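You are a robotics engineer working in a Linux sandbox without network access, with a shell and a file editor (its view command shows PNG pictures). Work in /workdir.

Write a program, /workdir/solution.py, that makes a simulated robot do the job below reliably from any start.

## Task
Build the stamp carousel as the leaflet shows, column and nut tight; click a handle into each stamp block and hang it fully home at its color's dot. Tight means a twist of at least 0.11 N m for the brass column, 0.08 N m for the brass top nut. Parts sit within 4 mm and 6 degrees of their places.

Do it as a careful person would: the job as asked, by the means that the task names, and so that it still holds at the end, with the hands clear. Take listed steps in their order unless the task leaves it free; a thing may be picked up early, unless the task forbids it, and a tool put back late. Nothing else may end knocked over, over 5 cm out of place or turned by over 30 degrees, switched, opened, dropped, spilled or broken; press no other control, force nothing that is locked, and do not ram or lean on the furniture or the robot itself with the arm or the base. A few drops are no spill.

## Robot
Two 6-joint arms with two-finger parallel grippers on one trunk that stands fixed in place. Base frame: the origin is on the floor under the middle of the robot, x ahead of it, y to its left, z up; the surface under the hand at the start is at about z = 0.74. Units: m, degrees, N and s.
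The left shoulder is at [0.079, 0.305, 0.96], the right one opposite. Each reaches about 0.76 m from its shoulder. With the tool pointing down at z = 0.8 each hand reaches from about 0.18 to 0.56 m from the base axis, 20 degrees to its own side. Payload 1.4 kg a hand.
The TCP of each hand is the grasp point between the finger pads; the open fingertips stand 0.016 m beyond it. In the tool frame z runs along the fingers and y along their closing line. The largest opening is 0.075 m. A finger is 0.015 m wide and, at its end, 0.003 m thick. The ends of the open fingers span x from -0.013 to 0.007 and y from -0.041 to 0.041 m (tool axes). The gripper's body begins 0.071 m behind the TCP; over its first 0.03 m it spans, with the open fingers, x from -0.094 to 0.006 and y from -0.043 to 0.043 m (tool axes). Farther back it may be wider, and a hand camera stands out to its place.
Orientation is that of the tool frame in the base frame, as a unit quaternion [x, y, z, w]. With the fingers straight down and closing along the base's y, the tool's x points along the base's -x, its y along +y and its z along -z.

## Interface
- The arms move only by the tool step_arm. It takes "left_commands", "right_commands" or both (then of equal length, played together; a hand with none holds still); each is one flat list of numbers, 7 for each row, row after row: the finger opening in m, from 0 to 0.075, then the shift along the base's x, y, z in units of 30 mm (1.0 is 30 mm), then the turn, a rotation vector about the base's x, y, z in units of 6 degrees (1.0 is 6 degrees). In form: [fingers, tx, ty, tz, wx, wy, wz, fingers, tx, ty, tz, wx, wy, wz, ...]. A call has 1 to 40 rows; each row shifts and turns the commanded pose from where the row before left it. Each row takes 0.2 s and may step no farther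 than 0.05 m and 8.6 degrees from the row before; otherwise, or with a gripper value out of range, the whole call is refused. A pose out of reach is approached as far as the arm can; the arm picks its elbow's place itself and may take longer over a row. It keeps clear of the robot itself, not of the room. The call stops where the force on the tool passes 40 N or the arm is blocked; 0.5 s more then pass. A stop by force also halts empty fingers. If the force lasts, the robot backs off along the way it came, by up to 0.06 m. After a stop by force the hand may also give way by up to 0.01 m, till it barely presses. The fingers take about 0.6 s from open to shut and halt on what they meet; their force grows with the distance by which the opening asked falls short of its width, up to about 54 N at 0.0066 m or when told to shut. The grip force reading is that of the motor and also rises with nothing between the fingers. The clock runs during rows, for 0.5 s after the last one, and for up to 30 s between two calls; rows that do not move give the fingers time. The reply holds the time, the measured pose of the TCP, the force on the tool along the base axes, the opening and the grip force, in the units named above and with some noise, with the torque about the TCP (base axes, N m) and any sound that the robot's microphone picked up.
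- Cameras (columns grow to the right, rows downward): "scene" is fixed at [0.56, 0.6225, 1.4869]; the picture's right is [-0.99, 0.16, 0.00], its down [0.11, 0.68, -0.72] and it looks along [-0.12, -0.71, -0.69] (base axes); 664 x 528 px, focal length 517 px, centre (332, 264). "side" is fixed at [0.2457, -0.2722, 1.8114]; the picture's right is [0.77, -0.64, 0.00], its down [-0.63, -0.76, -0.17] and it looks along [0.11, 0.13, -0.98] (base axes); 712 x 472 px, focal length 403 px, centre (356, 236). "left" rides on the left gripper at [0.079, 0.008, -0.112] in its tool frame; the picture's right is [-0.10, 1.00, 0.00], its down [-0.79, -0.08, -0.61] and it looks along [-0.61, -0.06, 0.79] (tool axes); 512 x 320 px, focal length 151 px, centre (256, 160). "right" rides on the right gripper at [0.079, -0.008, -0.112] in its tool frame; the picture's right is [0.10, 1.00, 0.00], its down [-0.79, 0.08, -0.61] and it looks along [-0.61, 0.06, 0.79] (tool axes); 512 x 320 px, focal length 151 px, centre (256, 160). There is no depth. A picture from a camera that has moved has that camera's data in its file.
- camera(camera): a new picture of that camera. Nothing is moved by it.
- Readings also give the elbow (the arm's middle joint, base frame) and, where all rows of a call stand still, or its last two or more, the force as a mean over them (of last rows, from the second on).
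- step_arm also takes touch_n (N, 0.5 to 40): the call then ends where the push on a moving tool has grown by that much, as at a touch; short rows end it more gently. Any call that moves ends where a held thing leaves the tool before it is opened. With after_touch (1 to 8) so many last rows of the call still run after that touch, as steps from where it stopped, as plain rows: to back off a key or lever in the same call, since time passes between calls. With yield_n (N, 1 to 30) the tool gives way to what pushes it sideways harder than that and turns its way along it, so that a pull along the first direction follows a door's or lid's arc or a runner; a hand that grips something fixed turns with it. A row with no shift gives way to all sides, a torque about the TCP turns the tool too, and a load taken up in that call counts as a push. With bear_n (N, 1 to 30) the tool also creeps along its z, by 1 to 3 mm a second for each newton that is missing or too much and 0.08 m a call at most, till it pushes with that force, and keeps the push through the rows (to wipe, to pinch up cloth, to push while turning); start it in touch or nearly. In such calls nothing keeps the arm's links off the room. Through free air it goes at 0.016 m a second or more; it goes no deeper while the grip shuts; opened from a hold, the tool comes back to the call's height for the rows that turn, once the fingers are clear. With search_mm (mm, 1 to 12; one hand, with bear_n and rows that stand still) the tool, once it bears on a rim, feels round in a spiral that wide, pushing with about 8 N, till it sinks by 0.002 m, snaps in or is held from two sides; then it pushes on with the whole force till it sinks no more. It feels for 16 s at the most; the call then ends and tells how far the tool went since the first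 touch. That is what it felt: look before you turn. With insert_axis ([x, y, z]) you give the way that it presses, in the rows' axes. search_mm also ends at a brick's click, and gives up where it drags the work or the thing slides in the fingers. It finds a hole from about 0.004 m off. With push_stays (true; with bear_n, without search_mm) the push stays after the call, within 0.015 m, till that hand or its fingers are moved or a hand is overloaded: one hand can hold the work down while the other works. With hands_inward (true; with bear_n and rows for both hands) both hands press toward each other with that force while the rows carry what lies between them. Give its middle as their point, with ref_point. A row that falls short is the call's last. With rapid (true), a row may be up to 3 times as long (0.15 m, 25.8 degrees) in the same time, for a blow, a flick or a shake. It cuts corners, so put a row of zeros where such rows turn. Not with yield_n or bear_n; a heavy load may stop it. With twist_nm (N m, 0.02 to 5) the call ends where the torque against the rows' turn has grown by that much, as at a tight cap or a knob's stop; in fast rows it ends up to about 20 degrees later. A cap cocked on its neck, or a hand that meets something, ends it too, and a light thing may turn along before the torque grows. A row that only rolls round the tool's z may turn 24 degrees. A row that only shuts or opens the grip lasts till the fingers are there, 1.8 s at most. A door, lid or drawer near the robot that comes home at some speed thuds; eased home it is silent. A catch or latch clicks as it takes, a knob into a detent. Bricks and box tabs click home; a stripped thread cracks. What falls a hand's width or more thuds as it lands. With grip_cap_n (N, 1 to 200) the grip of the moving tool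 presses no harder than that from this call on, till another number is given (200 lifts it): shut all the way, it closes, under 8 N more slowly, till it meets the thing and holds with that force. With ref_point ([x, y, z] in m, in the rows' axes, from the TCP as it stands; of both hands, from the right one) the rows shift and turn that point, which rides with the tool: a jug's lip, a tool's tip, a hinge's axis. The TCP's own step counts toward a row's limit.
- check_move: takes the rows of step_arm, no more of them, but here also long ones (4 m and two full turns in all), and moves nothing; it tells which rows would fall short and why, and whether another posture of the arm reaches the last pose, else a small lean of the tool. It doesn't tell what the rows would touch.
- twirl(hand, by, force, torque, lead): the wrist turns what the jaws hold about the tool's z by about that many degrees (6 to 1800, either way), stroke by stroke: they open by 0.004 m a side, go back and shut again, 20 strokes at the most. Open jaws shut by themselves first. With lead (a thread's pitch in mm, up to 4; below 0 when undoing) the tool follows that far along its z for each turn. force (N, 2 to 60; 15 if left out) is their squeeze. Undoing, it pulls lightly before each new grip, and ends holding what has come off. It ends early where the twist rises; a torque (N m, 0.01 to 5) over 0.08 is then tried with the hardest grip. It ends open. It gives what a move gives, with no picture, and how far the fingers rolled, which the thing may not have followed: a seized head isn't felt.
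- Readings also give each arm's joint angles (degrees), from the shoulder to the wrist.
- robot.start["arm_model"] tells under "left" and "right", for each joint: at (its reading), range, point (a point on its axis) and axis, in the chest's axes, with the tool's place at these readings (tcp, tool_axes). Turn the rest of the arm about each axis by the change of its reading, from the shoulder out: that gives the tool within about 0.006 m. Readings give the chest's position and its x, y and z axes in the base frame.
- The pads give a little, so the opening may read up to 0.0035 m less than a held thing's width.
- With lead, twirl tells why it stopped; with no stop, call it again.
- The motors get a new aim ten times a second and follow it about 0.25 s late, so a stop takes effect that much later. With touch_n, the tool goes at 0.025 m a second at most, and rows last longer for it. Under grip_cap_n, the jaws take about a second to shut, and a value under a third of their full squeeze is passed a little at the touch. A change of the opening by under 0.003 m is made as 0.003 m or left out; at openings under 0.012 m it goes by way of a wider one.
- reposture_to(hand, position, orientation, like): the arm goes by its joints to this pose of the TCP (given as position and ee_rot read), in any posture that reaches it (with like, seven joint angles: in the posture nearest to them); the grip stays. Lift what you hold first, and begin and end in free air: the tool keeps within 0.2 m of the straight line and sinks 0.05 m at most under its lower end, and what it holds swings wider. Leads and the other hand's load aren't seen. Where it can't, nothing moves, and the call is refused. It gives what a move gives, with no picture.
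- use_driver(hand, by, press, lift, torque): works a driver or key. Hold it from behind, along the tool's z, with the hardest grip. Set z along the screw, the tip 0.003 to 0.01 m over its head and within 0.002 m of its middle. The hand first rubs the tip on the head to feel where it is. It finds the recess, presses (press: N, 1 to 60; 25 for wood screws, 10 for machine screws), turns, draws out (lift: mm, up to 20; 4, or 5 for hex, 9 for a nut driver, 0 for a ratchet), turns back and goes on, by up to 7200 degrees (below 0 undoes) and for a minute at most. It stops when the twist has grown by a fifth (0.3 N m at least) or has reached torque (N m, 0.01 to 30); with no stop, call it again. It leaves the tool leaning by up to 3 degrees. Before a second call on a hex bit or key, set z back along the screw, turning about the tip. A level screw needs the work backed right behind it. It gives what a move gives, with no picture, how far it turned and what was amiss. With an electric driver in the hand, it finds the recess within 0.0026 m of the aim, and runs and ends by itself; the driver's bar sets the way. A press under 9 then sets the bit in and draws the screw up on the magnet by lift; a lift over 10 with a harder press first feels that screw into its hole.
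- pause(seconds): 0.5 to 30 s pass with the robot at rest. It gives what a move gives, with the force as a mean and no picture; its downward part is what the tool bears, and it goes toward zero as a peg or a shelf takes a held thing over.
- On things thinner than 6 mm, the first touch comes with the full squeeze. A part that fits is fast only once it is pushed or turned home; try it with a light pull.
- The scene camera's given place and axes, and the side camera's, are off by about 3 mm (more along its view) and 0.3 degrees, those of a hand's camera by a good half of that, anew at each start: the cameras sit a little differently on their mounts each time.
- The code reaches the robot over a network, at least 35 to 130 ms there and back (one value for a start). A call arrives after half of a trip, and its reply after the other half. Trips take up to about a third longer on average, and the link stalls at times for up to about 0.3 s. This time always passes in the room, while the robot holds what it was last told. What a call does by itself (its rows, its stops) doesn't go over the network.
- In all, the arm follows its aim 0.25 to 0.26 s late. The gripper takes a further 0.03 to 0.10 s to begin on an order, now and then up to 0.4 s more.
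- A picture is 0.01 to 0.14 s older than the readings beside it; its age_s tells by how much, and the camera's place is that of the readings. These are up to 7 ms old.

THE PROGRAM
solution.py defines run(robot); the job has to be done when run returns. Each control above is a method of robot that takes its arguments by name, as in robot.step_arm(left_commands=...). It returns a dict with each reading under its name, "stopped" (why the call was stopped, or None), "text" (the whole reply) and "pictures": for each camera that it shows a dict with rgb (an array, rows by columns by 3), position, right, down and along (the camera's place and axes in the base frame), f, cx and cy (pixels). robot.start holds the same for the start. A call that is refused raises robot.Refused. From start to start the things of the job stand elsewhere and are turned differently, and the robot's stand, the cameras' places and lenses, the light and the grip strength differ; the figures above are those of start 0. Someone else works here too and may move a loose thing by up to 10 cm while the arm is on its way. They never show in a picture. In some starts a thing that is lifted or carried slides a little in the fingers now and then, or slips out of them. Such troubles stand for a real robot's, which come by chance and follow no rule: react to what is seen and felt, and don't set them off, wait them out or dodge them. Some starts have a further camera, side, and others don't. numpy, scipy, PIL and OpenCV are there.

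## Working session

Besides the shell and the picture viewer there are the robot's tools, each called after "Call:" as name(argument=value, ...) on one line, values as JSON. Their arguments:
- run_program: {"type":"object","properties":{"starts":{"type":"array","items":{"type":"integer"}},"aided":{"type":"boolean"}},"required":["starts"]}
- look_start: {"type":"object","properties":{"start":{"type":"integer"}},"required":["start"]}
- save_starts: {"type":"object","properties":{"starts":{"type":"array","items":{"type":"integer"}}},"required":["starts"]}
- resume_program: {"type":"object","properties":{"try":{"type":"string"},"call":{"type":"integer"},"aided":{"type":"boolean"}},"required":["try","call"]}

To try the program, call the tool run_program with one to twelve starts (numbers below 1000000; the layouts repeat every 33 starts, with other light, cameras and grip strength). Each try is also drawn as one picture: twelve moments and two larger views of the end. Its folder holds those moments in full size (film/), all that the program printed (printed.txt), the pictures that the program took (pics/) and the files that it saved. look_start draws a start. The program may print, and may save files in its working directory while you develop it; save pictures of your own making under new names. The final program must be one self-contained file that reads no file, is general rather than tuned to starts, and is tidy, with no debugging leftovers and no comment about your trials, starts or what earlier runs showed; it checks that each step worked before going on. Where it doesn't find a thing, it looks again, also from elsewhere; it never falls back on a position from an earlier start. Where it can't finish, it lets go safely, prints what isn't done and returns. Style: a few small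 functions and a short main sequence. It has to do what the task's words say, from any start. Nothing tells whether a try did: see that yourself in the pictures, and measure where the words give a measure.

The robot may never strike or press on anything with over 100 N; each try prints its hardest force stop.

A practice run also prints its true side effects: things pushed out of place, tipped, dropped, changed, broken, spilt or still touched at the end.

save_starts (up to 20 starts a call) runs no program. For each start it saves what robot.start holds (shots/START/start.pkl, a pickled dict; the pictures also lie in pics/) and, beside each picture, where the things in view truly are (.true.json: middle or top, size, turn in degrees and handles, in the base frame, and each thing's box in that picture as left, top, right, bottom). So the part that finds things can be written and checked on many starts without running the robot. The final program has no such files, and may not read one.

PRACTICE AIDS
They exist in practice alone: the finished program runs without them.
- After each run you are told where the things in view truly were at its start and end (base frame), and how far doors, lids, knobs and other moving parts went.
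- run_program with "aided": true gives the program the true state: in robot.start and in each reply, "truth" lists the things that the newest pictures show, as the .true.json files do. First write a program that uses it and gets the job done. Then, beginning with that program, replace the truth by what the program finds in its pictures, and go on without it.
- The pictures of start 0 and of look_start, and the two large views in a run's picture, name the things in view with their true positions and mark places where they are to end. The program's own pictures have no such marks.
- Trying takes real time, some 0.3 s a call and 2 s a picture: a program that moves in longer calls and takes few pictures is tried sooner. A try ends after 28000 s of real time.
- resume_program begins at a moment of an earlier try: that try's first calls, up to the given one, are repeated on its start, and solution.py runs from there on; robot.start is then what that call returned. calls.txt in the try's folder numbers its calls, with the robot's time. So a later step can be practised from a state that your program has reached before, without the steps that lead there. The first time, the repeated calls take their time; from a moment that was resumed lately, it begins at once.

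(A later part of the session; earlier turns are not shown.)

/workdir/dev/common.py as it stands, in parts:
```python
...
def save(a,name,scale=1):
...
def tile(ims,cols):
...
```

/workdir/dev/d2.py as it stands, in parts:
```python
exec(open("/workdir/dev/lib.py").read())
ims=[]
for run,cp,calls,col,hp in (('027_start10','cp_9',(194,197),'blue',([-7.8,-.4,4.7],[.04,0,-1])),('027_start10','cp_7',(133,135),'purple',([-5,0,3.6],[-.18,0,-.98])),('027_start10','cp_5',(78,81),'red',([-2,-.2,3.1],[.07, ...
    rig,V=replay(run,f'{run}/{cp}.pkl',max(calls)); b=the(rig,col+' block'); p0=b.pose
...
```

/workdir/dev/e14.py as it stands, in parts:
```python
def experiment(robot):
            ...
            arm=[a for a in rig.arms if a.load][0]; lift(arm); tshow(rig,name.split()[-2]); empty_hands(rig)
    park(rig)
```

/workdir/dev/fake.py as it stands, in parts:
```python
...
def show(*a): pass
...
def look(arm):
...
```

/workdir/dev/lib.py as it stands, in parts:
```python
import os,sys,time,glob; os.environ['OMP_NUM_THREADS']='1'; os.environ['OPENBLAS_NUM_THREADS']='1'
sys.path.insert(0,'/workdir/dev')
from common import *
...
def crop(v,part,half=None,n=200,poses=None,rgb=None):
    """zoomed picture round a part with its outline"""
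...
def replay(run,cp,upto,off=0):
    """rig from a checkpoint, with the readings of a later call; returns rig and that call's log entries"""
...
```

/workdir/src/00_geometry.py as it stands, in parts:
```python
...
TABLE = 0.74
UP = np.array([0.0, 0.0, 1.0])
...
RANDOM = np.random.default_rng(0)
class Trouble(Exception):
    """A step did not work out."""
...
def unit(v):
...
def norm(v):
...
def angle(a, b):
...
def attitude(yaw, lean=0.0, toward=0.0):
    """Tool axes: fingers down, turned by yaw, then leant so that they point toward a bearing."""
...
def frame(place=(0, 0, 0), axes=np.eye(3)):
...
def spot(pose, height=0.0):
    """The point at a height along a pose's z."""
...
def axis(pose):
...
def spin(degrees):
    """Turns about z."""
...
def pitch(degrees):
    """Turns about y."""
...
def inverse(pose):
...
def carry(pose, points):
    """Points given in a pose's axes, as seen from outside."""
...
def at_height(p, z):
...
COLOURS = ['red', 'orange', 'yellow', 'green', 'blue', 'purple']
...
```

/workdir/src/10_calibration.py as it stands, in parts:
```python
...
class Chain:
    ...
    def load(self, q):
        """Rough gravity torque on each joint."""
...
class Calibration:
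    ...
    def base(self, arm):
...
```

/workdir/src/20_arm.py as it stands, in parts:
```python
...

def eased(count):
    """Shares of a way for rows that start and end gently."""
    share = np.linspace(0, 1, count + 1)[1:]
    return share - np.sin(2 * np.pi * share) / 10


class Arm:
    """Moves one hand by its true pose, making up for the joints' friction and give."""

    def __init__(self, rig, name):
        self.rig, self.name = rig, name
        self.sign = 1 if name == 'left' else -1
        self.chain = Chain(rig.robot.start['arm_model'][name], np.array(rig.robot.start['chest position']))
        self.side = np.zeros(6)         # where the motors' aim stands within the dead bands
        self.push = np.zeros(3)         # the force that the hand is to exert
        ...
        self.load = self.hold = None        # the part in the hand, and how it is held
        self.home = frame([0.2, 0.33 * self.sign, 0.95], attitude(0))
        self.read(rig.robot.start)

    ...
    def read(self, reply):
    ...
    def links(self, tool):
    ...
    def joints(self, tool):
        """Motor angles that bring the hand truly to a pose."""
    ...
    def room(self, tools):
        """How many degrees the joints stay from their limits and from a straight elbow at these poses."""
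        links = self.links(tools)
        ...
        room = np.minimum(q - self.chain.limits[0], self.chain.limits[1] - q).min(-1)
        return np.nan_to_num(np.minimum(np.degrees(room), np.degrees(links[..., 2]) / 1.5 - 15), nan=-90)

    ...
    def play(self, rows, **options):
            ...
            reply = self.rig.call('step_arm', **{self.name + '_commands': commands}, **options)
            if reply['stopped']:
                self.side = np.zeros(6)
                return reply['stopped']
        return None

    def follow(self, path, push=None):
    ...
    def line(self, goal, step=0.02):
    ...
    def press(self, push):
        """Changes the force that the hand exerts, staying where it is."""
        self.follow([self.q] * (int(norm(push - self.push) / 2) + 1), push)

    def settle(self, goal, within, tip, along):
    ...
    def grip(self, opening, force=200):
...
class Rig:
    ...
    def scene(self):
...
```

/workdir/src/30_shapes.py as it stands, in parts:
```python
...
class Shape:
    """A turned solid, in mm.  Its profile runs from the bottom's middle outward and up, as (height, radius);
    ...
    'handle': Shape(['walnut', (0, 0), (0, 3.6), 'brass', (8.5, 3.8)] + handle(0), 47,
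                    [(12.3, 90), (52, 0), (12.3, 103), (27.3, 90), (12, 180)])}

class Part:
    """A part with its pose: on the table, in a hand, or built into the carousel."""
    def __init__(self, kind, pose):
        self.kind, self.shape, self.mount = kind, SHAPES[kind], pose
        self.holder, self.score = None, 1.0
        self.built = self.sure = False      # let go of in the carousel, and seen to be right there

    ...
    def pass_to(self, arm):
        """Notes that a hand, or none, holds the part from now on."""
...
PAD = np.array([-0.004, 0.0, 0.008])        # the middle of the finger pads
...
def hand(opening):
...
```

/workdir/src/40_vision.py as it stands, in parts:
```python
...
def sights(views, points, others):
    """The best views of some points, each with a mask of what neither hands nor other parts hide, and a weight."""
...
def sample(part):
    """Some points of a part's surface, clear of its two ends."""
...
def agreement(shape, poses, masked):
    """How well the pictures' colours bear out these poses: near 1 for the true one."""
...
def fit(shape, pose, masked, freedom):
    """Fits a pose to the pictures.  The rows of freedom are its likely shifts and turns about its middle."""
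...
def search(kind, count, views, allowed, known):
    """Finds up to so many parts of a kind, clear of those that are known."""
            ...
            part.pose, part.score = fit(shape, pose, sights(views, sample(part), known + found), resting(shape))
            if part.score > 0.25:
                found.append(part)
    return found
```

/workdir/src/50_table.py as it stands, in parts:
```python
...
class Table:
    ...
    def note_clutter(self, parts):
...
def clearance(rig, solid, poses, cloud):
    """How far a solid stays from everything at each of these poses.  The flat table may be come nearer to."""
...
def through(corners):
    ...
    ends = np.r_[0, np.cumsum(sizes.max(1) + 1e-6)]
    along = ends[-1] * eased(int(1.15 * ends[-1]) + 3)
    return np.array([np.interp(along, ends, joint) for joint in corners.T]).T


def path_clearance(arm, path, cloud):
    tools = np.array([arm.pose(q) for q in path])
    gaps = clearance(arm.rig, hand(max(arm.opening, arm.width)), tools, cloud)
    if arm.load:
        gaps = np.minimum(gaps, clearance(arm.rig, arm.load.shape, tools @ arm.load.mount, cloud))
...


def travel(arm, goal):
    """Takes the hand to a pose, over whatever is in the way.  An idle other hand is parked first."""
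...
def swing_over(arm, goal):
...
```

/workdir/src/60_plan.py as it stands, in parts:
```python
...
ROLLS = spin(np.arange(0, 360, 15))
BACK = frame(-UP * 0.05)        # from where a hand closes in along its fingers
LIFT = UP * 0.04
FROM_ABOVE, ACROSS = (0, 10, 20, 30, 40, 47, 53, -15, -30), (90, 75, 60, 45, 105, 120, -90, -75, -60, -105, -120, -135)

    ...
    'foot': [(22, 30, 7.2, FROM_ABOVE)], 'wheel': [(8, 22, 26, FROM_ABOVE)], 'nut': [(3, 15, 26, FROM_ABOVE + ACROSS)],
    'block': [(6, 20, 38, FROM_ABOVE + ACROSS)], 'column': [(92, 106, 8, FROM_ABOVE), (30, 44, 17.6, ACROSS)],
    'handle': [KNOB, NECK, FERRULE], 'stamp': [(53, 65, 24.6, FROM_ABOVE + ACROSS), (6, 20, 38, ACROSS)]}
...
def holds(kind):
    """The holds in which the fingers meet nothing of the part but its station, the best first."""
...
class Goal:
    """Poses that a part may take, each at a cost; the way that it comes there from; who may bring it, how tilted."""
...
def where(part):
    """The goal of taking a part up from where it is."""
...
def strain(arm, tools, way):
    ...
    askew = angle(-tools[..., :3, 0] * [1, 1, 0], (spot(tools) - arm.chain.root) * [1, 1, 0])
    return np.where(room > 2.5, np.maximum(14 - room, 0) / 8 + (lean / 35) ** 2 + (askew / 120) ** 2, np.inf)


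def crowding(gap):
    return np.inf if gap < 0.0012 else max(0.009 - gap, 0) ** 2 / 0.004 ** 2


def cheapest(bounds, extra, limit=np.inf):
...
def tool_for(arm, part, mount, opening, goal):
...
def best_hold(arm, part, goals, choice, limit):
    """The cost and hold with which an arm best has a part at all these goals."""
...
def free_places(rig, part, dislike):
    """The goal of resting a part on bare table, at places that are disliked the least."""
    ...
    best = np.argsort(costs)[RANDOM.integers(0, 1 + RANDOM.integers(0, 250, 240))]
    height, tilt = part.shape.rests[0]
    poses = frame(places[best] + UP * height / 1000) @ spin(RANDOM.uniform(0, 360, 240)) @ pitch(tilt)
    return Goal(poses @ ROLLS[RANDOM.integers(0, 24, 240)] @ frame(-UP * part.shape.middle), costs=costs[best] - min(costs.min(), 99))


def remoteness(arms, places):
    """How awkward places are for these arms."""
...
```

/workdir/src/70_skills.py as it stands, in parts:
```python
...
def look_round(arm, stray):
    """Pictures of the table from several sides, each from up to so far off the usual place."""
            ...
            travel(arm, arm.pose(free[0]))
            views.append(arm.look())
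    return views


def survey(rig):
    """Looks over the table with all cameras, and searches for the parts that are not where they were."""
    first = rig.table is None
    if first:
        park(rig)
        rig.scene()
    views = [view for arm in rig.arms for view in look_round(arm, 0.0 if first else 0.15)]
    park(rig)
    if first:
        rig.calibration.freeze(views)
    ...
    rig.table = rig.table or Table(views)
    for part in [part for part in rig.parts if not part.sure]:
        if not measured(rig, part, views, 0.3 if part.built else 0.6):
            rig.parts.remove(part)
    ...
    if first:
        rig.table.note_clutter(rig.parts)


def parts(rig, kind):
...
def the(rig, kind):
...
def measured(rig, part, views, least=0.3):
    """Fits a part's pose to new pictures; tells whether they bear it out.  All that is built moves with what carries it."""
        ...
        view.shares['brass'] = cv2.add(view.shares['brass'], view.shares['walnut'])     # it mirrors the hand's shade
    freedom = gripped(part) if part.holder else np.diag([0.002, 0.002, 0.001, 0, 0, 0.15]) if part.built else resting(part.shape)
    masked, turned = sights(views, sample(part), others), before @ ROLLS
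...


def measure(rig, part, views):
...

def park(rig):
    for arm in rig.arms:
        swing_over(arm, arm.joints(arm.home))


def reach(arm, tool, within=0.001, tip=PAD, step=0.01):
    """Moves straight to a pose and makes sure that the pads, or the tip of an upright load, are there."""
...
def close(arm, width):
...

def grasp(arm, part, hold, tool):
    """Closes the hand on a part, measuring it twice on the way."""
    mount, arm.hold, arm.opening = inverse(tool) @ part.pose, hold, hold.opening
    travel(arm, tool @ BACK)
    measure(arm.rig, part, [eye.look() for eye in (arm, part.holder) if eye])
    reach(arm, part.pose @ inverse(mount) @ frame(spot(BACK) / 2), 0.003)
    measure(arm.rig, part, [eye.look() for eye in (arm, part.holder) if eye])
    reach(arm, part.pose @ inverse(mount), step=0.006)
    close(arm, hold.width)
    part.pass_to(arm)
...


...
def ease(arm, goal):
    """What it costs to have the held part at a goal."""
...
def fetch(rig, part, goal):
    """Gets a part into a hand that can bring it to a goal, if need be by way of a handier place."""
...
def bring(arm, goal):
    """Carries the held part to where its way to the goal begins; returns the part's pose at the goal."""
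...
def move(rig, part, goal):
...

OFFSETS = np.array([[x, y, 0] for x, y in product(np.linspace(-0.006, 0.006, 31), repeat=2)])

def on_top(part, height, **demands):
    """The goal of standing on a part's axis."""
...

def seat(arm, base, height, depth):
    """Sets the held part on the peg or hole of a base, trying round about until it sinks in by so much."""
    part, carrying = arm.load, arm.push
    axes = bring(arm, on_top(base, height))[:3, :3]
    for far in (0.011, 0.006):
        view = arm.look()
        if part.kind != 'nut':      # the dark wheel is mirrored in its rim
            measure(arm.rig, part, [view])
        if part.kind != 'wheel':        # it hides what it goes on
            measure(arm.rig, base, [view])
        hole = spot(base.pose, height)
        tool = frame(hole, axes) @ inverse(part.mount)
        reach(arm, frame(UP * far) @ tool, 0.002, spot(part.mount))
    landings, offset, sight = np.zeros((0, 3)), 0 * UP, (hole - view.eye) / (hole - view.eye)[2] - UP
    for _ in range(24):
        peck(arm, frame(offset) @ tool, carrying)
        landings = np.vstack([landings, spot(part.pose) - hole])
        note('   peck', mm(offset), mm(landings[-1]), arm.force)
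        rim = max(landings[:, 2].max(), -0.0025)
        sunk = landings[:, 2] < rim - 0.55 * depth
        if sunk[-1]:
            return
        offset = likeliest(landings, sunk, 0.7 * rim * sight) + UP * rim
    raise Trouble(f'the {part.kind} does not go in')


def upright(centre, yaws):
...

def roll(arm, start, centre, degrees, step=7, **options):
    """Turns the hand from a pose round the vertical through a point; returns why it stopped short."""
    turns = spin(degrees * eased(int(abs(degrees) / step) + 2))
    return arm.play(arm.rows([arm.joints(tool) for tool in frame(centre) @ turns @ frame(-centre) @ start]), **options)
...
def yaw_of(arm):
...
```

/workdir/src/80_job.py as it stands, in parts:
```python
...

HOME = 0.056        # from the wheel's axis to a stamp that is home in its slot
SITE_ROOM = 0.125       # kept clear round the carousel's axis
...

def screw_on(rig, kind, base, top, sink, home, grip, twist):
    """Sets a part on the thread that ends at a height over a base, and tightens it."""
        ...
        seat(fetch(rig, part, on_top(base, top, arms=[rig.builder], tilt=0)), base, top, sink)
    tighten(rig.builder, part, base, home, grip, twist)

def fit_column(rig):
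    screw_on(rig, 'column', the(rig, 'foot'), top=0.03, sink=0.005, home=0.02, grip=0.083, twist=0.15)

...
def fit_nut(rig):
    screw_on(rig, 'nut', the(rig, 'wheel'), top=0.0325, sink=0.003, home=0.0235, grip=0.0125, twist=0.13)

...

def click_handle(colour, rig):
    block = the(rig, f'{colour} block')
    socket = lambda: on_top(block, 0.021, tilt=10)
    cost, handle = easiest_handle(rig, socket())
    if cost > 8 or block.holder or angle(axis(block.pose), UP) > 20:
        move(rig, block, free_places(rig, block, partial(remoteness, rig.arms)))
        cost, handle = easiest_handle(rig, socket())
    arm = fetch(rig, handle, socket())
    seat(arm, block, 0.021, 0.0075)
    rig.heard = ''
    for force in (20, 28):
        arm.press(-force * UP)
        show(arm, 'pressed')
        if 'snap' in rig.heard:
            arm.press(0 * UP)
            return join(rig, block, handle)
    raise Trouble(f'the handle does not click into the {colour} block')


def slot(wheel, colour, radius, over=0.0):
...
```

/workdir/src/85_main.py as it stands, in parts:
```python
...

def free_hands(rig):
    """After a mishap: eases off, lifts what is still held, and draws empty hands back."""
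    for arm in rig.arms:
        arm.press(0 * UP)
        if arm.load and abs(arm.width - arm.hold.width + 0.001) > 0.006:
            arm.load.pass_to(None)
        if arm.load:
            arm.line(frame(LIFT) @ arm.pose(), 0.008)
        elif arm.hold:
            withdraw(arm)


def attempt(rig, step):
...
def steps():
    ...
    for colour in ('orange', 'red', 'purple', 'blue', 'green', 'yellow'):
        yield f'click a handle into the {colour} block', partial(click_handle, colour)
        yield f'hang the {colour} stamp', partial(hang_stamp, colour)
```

View /workdir/tmp/d1.png

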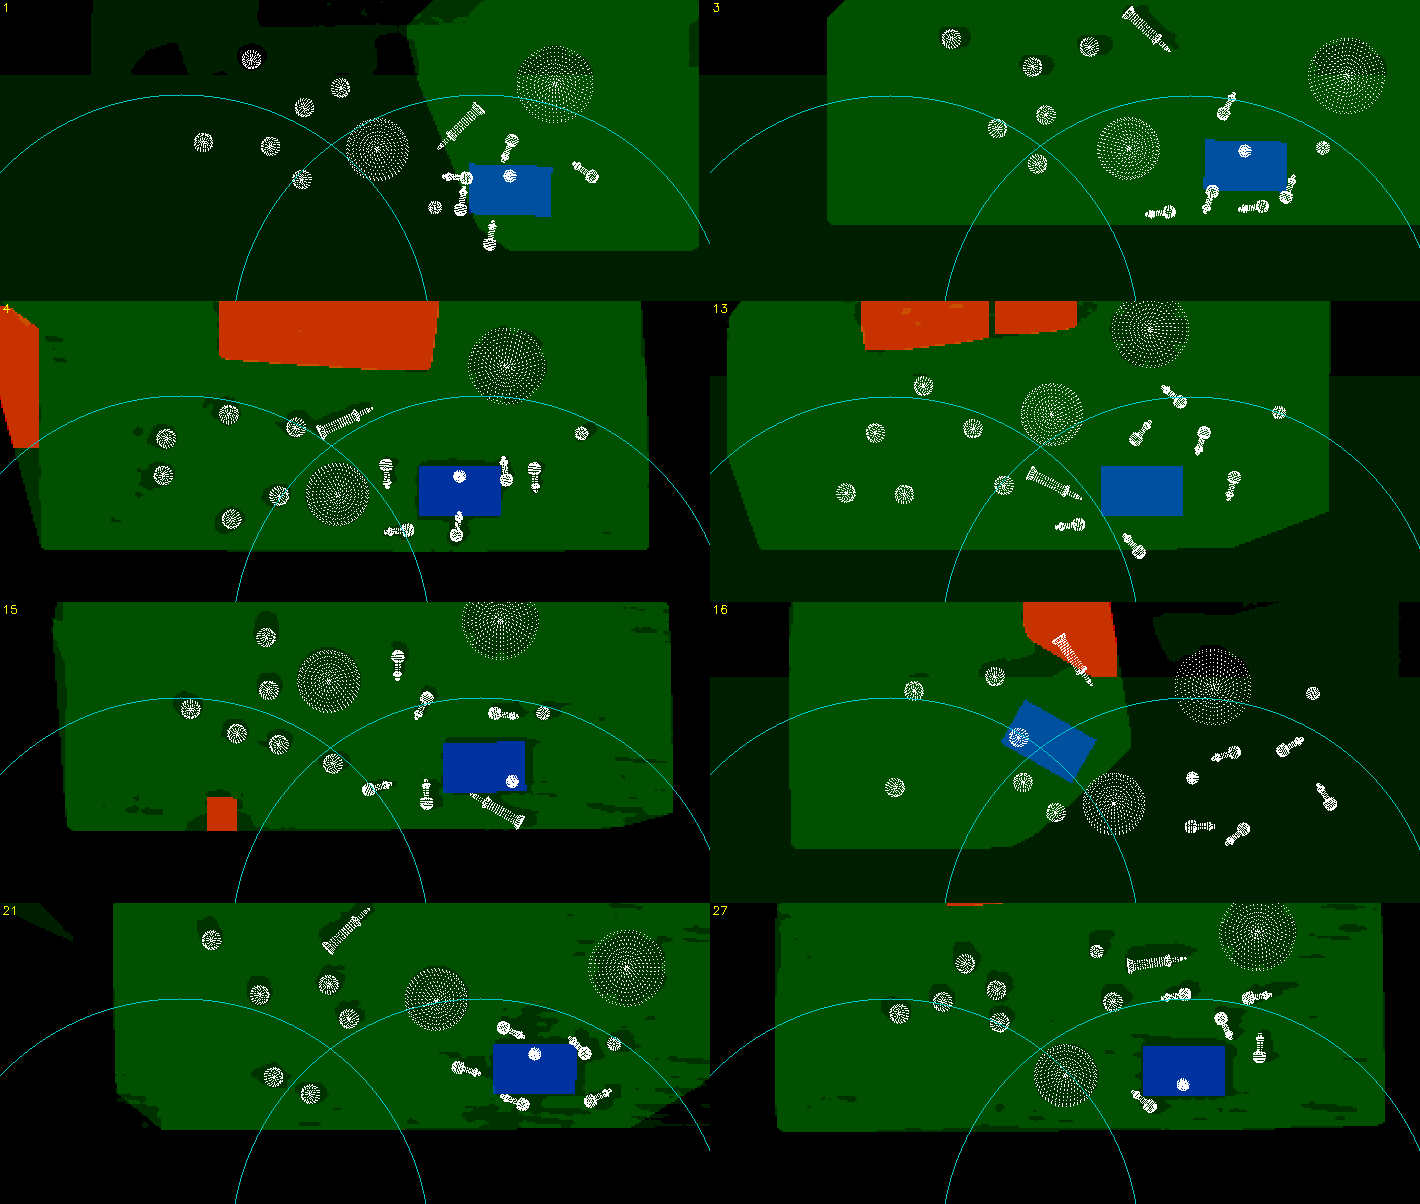

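```bash
cd /workdir; cp -r src old/src_$(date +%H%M); cat > dev/ed.py <<'E'
import glob
def rep(old,new,count=1):
    hits=[f for f in sorted(glob.glob('/workdir/src/*.py')) if old in open(f).read()]
    assert len(hits)==1,(hits,old[:70]); s=open(hits[0]).read(); assert s.count(old)==count,(s.count(old),old[:70]); open(hits[0],'w').write(s.replace(old,new))
def func(name,new):
    """replace a top-level def"""
    import re
    for f in sorted(glob.glob('/workdir/src/*.py')):
        s=open(f).read(); m=re.search(r'^def %s\(.*?(?=\n\n\n|\n*\Z)'%name,s,re.S|re.M)
        if m: open(f,'w').write(s[:m.start()]+new.strip('\n')+s[m.end():]); return
    raise KeyError(name)
E
python - <<'E'
import sys; sys.path.insert(0,'/workdir/dev')
from ed import *
func('eased','''
def eased(count):
    """Shares of a way for rows that start and end gently."""
    speeds = np.minimum(np.minimum(np.arange(count), np.arange(count)[::-1]) + 1, 4)
    return np.cumsum(speeds) / speeds.sum()


def body_gap(tools):
    """How far fingertips, camera, gripper and wrist stay from where the robot keeps them off its plate and shoulders."""
    points = carry(tools, np.array([[0, 0, 0.01], [0.09, 0, -0.12], [-0.09, 0, -0.07], [-0.044, 0, -0.2]]))
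    plate = norm(np.maximum(points[..., ::2] - [0.14, 0.84], 0)) - 0.06
    shoulders = norm(np.maximum(np.abs(np.abs(points) - [0.06, 0.3, 0.5]) - [0, 0, 0.5], 0)) - 0.08
    return np.min([plate, shoulders, points[..., 0] - 0.05], (0, -1))
''')
rep("self.home = frame([0.2, 0.33 * self.sign, 0.95], attitude(0))","self.home = frame([0.22, 0.35 * self.sign, 0.95], attitude(0))")
rep('''"""How many degrees the joints stay from their limits and from a straight elbow at these poses."""''','''"""How many degrees the joints stay from their limits, from a straight elbow and from the body at these poses."""''')
rep('''        return np.nan_to_num(np.minimum(np.degrees(room), np.degrees(links[..., 2]) / 1.5 - 15), nan=-90)''','''        return np.nan_to_num(np.min([np.degrees(room), np.degrees(links[..., 2]) / 1.5 - 15, 500 * body_gap(tools)], 0), nan=-90)''')
rep('''            if reply['stopped']:
                self.side = np.zeros(6)
                return reply['stopped']
''','''            if reply['stopped'] or 'out of reach' in reply['text']:
                self.side = np.zeros(6)
                return reply['stopped'] or 'out of reach'
''')
rep("along = ends[-1] * eased(int(1.15 * ends[-1]) + 3)","along = ends[-1] * eased(int(0.9 * ends[-1]) + 4)")
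rep("    gaps = clearance(arm.rig, hand(max(arm.opening, arm.width)), tools, cloud)\n","    gaps = np.minimum(clearance(arm.rig, hand(max(arm.opening, arm.width)), tools, cloud), body_gap(tools) + 0.025)\n")
rep("return np.where(room > 2.5, np.maximum(14 - room, 0) / 8 + (lean / 35) ** 2 + (askew / 120) ** 2, np.inf)",
"""cramped = (np.maximum(15 - room, 0) / 8) ** 2 + 2.5 * np.maximum(4 - room, 0)
    return np.where(room > 0.5, cramped + (lean / 35) ** 2 + (askew / 120) ** 2, np.inf)""")
func('crowding','''
def crowding(gap):
    return np.inf if gap < -0.001 else (max(0.009 - gap, 0) / 0.004) ** 2 + 4000 * max(0.0015 - gap, 0)
''')
rep("'column': [(92, 106, 8, FROM_ABOVE), (30, 44, 17.6, ACROSS)],","'column': [(92, 106, 8, FROM_ABOVE), (30, 44, 17.6, ACROSS), (60, 74, 17.2, ACROSS)],")
rep("(90, 75, 60, 45, 105, 120, -90, -75, -60, -105, -120, -135)","(90, 75, 60, 45, 40, 105, 120, -90, -75, -60, -105, -120, -135)")
rep("""    height, tilt = part.shape.rests[0]
    poses = frame(places[best] + UP * height / 1000) @ spin(RANDOM.uniform(0, 360, 240)) @ pitch(tilt)
    return Goal(poses @ ROLLS[RANDOM.integers(0, 24, 240)] @ frame(-UP * part.shape.middle), costs=costs[best] - min(costs.min(), 99))""",
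"""    makeshift = (np.arange(240) % 4 == 0) * (len(part.shape.rests) > 1)
    height, tilt = np.array(part.shape.rests)[makeshift * 1].T
    poses = frame(places[best] + np.outer(height / 1000, UP)) @ spin(RANDOM.uniform(0, 360, 240)) @ pitch(tilt)
    poses = poses @ ROLLS[RANDOM.integers(0, 24, 240)] @ frame(-UP * part.shape.middle)
    return Goal(poses, costs=costs[best] - min(costs.min(), 99) + 12 * makeshift)""")
rep("[(12.3, 90), (52, 0), (12.3, 103), (27.3, 90), (12, 180)])}","[(12.3, 90), (36, 45), (52, 0), (12.3, 103), (27.3, 90), (12, 180)]),\n    'knob': Shape(['walnut', (49.5, 0)] + handle(12)[-7:], 59, [])}")
rep("if part.score > 0.25:\n                found.append(part)","if part.score > 0.35:\n                found.append(part)")
rep("""            views.append(arm.look())
    return views
""","""            views.append(arm.look())
    swing_over(arm, arm.joints(arm.home))
    return views
""")
rep("""    if first:
        park(rig)
        rig.scene()
    views = [view for arm in rig.arms for view in look_round(arm, 0.0 if first else 0.15)]
    park(rig)
    if first:""","""    park(rig)
    if first:
        rig.scene()
    views = [view for arm in rig.arms for view in look_round(arm, 0.0 if first else 0.15)]
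    if first:""")
rep("""    for part in [part for part in rig.parts if not part.sure]:
        if not measured(rig, part, views, 0.3 if part.built else 0.6):""","""    for part in [part for part in rig.parts if not part.built and not part.holder]:
        if not measured(rig, part, views, 0.55):""")
rep("""        rig.table.note_clutter(rig.parts)
""","""        rig.table.note_clutter(rig.parts)
    return views
""")
rep("np.diag([0.002, 0.002, 0.001, 0, 0, 0.15])","np.diag([0.003, 0.003, 0.0002, 0, 0, 0.15])")
func('park','''
def park(rig):
    for arm in sorted(rig.arms, key=lambda arm: bool(arm.load)):
        if norm(spot(arm.pose()) - spot(arm.home)) > 0.03:
            swing_over(arm, arm.joints(arm.home))
''')
func('withdraw','''
def back_off(arm, way):
    """Moves the hand along a way, as far as the arm allows."""
    poses = [frame(way * share) @ arm.pose() for share in (1, 0.7, 0.4)]
    for pose in [pose for pose in poses if arm.room(pose) > -3][:1]:
        arm.line(pose, 0.01)


def withdraw(arm):
    """Opens the hand and draws it back along its fingers."""
    arm.press(0 * UP)
    if arm.load:
        arm.load.pass_to(None)
    arm.grip(max(arm.hold.opening, arm.opening))
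    back_off(arm, spot(arm.pose() @ BACK) - spot(arm.pose()))
''')
rep("""        self.follow([self.q] * (int(norm(push - self.push) / 2) + 1), push)
""","""        if norm(push - self.push):
            self.follow([self.q] * (int(norm(push - self.push) / 2) + 1), push)
""")
func('seat','''
def seat(arm, base, height, depth):
    """Sets the held part on the peg or hole of a base, trying round about until it sinks in by so much."""
    part, carrying = arm.load, arm.push
    axes = bring(arm, on_top(base, height))[:3, :3]
    back_off(arm, -0.015 * unit(arm.pose()[:3, 0] * [1, 1, 0]))      # out of the camera's sight of the base
    view = arm.look()
    if part.kind != 'nut':      # the dark wheel is mirrored in its rim
        measure(arm.rig, part, [view])
    if part.kind != 'wheel':        # it hides what it goes on
        measure(arm.rig, base, [view])
    hole = spot(base.pose, height)
    tool = frame(hole, axes) @ inverse(part.mount)
    reach(arm, frame(UP * 0.012) @ tool, 0.002, spot(part.mount))
    landings, offset, sight = np.zeros((0, 3)), 0 * UP, (hole - view.eye) / (hole - view.eye)[2] - UP
    for _ in range(14):
        peck(arm, frame(offset) @ tool, carrying)
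        landings = np.vstack([landings, spot(part.pose) - hole])
        note('   peck', mm(offset), mm(landings[-1]), arm.force)
        rim = max(landings[:, 2].max(), -0.003)
        sunk = landings[:, 2] < max(rim - 0.55 * depth, -0.0055)
        if sunk[-1]:
            return
        offset = likeliest(landings, sunk, rim * sight) + UP * rim      # an error of depth lies along the line of sight
    raise Trouble(f'the {part.kind} does not go in')
''')
rep("def roll(arm, start, centre, degrees, step=7, **options):","def roll(arm, start, centre, degrees, **options):")
rep("turns = spin(degrees * eased(int(abs(degrees) / step) + 2))","turns = spin(degrees * eased(int(abs(degrees) / 8) + 4))")
func('tighten','''
def stroke(arm, centre, first, last):
    """Grips what stands at a centre and turns it clockwise; tells whether it was tight from the outset."""
    reach(arm, upright(centre, first), 0.0015)
    close(arm, 0.0255)
    roll(arm, upright(centre, first), centre, -10)
    tight = arm.torque[2] > TIGHT
    show(arm, 'test')
    if not tight:
        roll(arm, upright(centre, first - 10), centre, last - first + 10, twist_nm=0.3)
        show(arm, 'stroke')
    arm.grip(0.05)
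    return tight


def tighten(arm, part, base, home, grip, turns):
    """Screws a seated part down by about so many turns to its home height on a base, gripping it at a height."""
    rig, centre = arm.rig, spot(base.pose, home + grip)
    first, last = stroke_ends(arm, centre)
    part.built = True
    if arm.load:
        part.turned = max(yaw_of(arm) - last, 0)
        roll(arm, arm.pose(), centre, -part.turned)
        withdraw(arm)
    part.pose, arm.opening = frame(spot(base.pose, home + 0.004)), 0.05
    travel(arm, upright(centre, yaw_of(arm).clip(last, first)) @ frame(spot(BACK) * 0.7))
    measure(rig, base, [arm.look()])
    tight = False
    while not tight and part.turned < 360 * (turns + 4):
        centre = spot(base.pose, home + grip + 0.005 * max(1 - part.turned / 360 / turns, 0))
        roll(arm, upright(at_height(centre, spot(arm.pose(), PAD[2])[2]), yaw_of(arm)), centre, first - yaw_of(arm))
        tight = stroke(arm, centre, first, last) and part.turned > 180 * turns
        part.turned += max(first - yaw_of(arm), 30)
    withdraw(arm)
    part.pose = frame(spot(base.pose, home))
    if not tight:
        raise Trouble(f'the {part.kind} does not get tight')
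    part.sure = True
    measured(rig, base, [arm.look()])
''')
rep("OFFSETS = np.array(","TIGHT = 0.2     # N m on the wrist at rest, well over its friction and over what is asked for\nOFFSETS = np.array(")
rep("""        self.holder, self.score = None, 1.0
""","""        self.holder, self.score, self.turned = None, 1.0, 0.0
""")
rep("def screw_on(rig, kind, base, top, sink, home, grip, twist):","def screw_on(rig, kind, base, top, sink, home, grip, turns):")
rep("tighten(rig.builder, part, base, home, grip, twist)","tighten(rig.builder, part, base, home, grip, turns)")
rep("grip=0.083, twist=0.15)","grip=0.083, turns=4)")
rep("grip=0.0125, twist=0.13)","grip=0.0125, turns=6)")
rep("HOME = 0.056 ","HOME = 0.055 ")
func('click_handle','''
def click_handle(colour, rig):
    block = the(rig, f'{colour} block')
    socket = lambda: on_top(block, 0.021, tilt=10)
    cost, handle = easiest_handle(rig, socket())
    remote = min(remoteness([arm], block.middle) for arm in rig.arms) > 2
    if remote or cost > 8 or block.holder or angle(axis(block.pose), UP) > 20:
        move(rig, block, free_places(rig, block, partial(remoteness, rig.arms)))
        cost, handle = easiest_handle(rig, socket())
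    arm, rig.heard = fetch(rig, handle, socket()), ''
    seat(arm, block, 0.021, 0.0075)
    for force in (20, 28):
        arm.press(-force * UP)
        show(arm, 'pressed')
        if 'snap' in rig.heard:
            arm.press(0 * UP)
            return join(rig, block, handle)
    raise Trouble(f'the handle does not click into the {colour} block')
''')
func('hang_stamp','''
def slot_goal(wheel, colour):
    return Goal(frame(slot(wheel, colour, HOME, 0.005)) @ ROLLS, slot(wheel, colour, HOME + 0.05) - slot(wheel, colour, HOME))


def offer(rig, stamp, colour):
    """Brings a stamp to the mouth of its slot."""
    wheel = the(rig, 'wheel')
    if stamp.holder and spot(stamp.pose)[2] < TABLE + 0.01:
        (lift if ease(stamp.holder, slot_goal(wheel, colour)) < 4 else withdraw)(stamp.holder)
    arm = fetch(rig, stamp, slot_goal(wheel, colour))
    axes = bring(arm, slot_goal(wheel, colour))[:3, :3]
    for radius in (0.09, 0.078):
        views = [arm.look(), rig.scene()]
        measure(rig, stamp, views)
        measure(rig, wheel, views)
        reach(arm, frame(slot(wheel, colour, radius, 0.006), axes) @ inverse(stamp.mount), 0.0015, spot(stamp.mount, 0.04))
    stamp.built = True


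def retake(rig, stamp):
    """Takes hold of a stamp that hangs in its slot."""
    hanging, choice = Goal(stamp.pose @ ROLLS, UP * 0.005), [hold for hold in holds(stamp.kind) if hold.height > 0.05]
    (_, hold), arm = min(((best_hold(arm, stamp, [hanging], choice, 30), arm) for arm in rig.arms), key=lambda entry: entry[0][0])
    if not hold:
        raise Trouble(f'no hand can take the {stamp.kind}')
    grasp(arm, stamp, hold, tool_for(arm, stamp, hold.mount, hold.opening, hanging), looks=False)


def check_hanging(rig, stamp, colour, views):
    """Sees by its knob whether a stamp is home, and whether it hangs in the wheel at all."""
    wheel = the(rig, 'wheel')
    home = slot(wheel, colour, HOME)
    knob = Part('knob', frame(home))
    masked = sights(views, sample(knob), [part for part in rig.parts if part not in (stamp, wheel)])
    places = frame([slot(wheel, colour, radius) for radius in np.arange(HOME, 0.075, 0.002)])
    start = places[agreement(knob.shape, places, masked).argmax()]
    stamp.pose, score = fit(knob.shape, start, masked, np.diag([0.002, 0.002, 0.0002, 0, 0, 0])[:3])
    stamp.built, stamp.sure = score > 0.2, score > 0.2 and norm((spot(stamp.pose) - home)[:2]) < 0.0035
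    note('   hanging', colour, '%.2f' % score, mm(spot(stamp.pose) - home), 'r %.1f' % (1000 * norm((stamp.middle - wheel.middle)[:2])))


def hang_stamp(colour, rig):
    stamp, wheel = the(rig, f'{colour} stamp'), the(rig, 'wheel')
    place = partial(slot, wheel, colour)
    retake(rig, stamp) if stamp.built else offer(rig, stamp, colour)
    arm = stamp.holder
    arm.line(frame(place(HOME - 0.001, 0.005) - spot(stamp.pose)) @ arm.pose(), 0.003)
    arm.press(3 * unit(place(0) - place(1)))
    arm.line(frame(UP * (place(HOME, 0.001) - spot(stamp.pose))) @ arm.pose(), 0.002)
    show(arm, 'down r %.1f z %.1f' % (1000 * norm((stamp.middle - wheel.middle)[:2]), 1000 * (spot(stamp.pose) - place(HOME))[2]))
    withdraw(arm)
    views = [arm.look(), rig.scene()]
    measure(rig, wheel, views)
    check_hanging(rig, stamp, colour, views)
    if not stamp.sure:
        raise Trouble(f'the {colour} stamp is not home')


def check_stamps(rig):
    """Looks at the finished carousel, and hangs again what is not home."""
    views = survey(rig)
    measure(rig, the(rig, 'wheel'), views)
    for colour in COLOURS:
        check_hanging(rig, the(rig, f'{colour} stamp'), colour, views)
    for colour in COLOURS:
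        if not the(rig, f'{colour} stamp').sure:
            hang_stamp(colour, rig)
''')
rep('''def grasp(arm, part, hold, tool):
    """Closes the hand on a part, measuring it twice on the way."""
    mount, arm.hold, arm.opening = inverse(tool) @ part.pose, hold, hold.opening
    travel(arm, tool @ BACK)
    measure(arm.rig, part, [eye.look() for eye in (arm, part.holder) if eye])
    reach(arm, part.pose @ inverse(mount) @ frame(spot(BACK) / 2), 0.003)
    measure(arm.rig, part, [eye.look() for eye in (arm, part.holder) if eye])
    reach(arm, part.pose @ inverse(mount), step=0.006)
''','''def grasp(arm, part, hold, tool, looks=True):
    """Closes the hand on a part, measuring it twice on the way."""
    mount, arm.hold, arm.opening = inverse(tool) @ part.pose, hold, hold.opening
    travel(arm, tool @ BACK)
    for share, within in ((0.5, 0.003), (0, 0.001)):
        if looks:
            measure(arm.rig, part, [eye.look() for eye in (arm, part.holder) if eye])
        reach(arm, part.pose @ inverse(mount) @ frame(spot(BACK) * share), within, step=0.007)
''')
func('free_hands','''
def free_hands(rig):
    """After a mishap: eases off, lifts what is still held and not built in, and draws the other hands back."""
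    for arm in rig.arms:
        arm.press(0 * UP)
        if arm.load and (arm.load.built or abs(arm.width - arm.hold.width + 0.001) > 0.006):
            arm.load.pass_to(None)
        if arm.load:
            back_off(arm, LIFT)
        elif arm.hold and norm(spot(arm.pose()) - spot(arm.home)) > 0.03:
            withdraw(arm)
''')
open('/workdir/src/85_main.py','a').write("    yield 'check the stamps', check_stamps\n")
E
cat > dev/t2.py <<'E'
exec(open("/workdir/dev/lib.py").read())
def note(*a): print(*a)
def mm(v): return str(np.round(np.array(v)*1000,1))
rig,V=replay('027_start0','027_start0/cp_6.pkl',345); S=[V[k] for k in sorted(V) if k>321]
r2,W=replay('027_start0','027_start0/cp_5.pkl',309); st=the(rig,'orange stamp'); w=the(rig,'wheel'); print(spot(w.pose),sorted(V),sorted(W))
ims=[]
for vs in ([W[308],W[309]],[W[308]],S):
    print(measured(rig,w,vs),spot(w.pose),w.score)
    for c in COLOURS[:4]: check_hanging(rig,st,c,vs)
    check_hanging(rig,st,'orange',vs)
    k=Part('knob',st.pose)
    ims+=[crop(v,k,half=0.05,n=300) for v,_,_ in sights(vs,sample(k),[])]
save(tile(ims,4),'d1.png')
E
python dev/t2.py
```

```text
[ 0.404 -0.112  0.852] [313, 324, 327, 330, 333, 336, 338, 340, 342, 345] [283, 286, 292, 295, 296, 299, 300, 308, 309]
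True [ 0.404 -0.112  0.852] 0.5894423718323077
   hanging red 0.01 [-2.8  1.3 -0. ] r 57.3
   hanging orange 0.60 [-1.1  2.6 -0. ] r 56.5
   hanging yellow 0.04 [18.6 -0.2 -0.1] r 73.5
   hanging green 0.00 [ 4.  -1.3  0. ] r 57.9
   hanging orange 0.60 [-1.1  2.6 -0. ] r 56.5
True [ 0.404 -0.112  0.852] 0.567955358278665
   hanging red -0.01 [ 0.1  3.1 -0. ] r 57.8
   hanging orange 0.47 [-0.4  2.6 -0. ] r 56.9
   hanging yellow 0.03 [17. -1. -0.] r 72.0
   hanging green 0.00 [ 3.9 -1.4  0. ] r 57.9
   hanging orange 0.46 [-0.2  2.3 -0. ] r 56.7
True [ 0.404 -0.111  0.852] 0.7379653172309653
   hanging red 0.12 [-4.4  0.5 -0. ] r 57.4
   hanging orange 0.89 [-1.  -0.   0.1] r 54.4
   hanging yellow 0.02 [8.9 1.2 0. ] r 63.7
   hanging green 0.02 [ 2.9 -2.8  0. ] r 58.7
   hanging orange 0.89 [-1.  -0.   0.1] r 54.4
```

```bash
cd /workdir; ls; ls src dev runs | head -100; wc -l src/*.py; cat mk.sh
```

```text
dev
mk.sh
old
pics
runs
shots
solution.py
src
start0
tmp
dev:
body.py
body2.py
cal1.py
cal2.py
cal3.py
cal4.py
calls.py
col1.py
col2.py
col3.py
common.py
d1.py
d2.py
e1.py
e10.py
e11.py
e12.py
e13.py
e14.py
e15.py
e2.py
e3.py
e4.py
e5.py
e6.py
e7.py
e8.py
e9.py
ed.py
fake.py
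fit1.py
fr.py
fr2.py
fr3.py
fr4.py
fr5.py
fr6.py
fr7.py
fz1.py
fz2.py
fz3.py
fz4.py
fz5.py
harness.py
kin.py
lib.py
m1.py
map.py
mkviews.py
p1.py
reg.py
reg2.py
stiff.py
stiff2.py
t1.py
t2.py
trace.py
v1.py
v10.py
v11.py
v12.py
v13.py
v14.py
v15.py
v16.py
v2.py
v3.py
v4.py
v5.py
v6.py
v7.py
v8.py
v9.py
x1.py
x2.py
x3.py
x4.py
x5.py
x6.py
x7.py
x8.py
xbase.py

runs:
003_start0
004_start1
004_start3
004_start5
004_start6
005_start0
006_start0
007_start0
008_start0
009_start0
010_start0
011_start0
012_start0
013_start0
014_start0
  205 src/00_geometry.py
  236 src/10_calibration.py
  200 src/20_arm.py
  195 src/30_shapes.py
  160 src/40_vision.py
  119 src/50_table.py
  193 src/60_plan.py
  336 src/70_skills.py
  172 src/80_job.py
   39 src/85_main.py
 1855 total
#!/bin/bash
# mk.sh experiment-file
cd /workdir; cat src/[0-8]*.py dev/harness.py dev/trace.py "$1" > solution.py; python -c "import ast;ast.parse(open('solution.py').read())"
```

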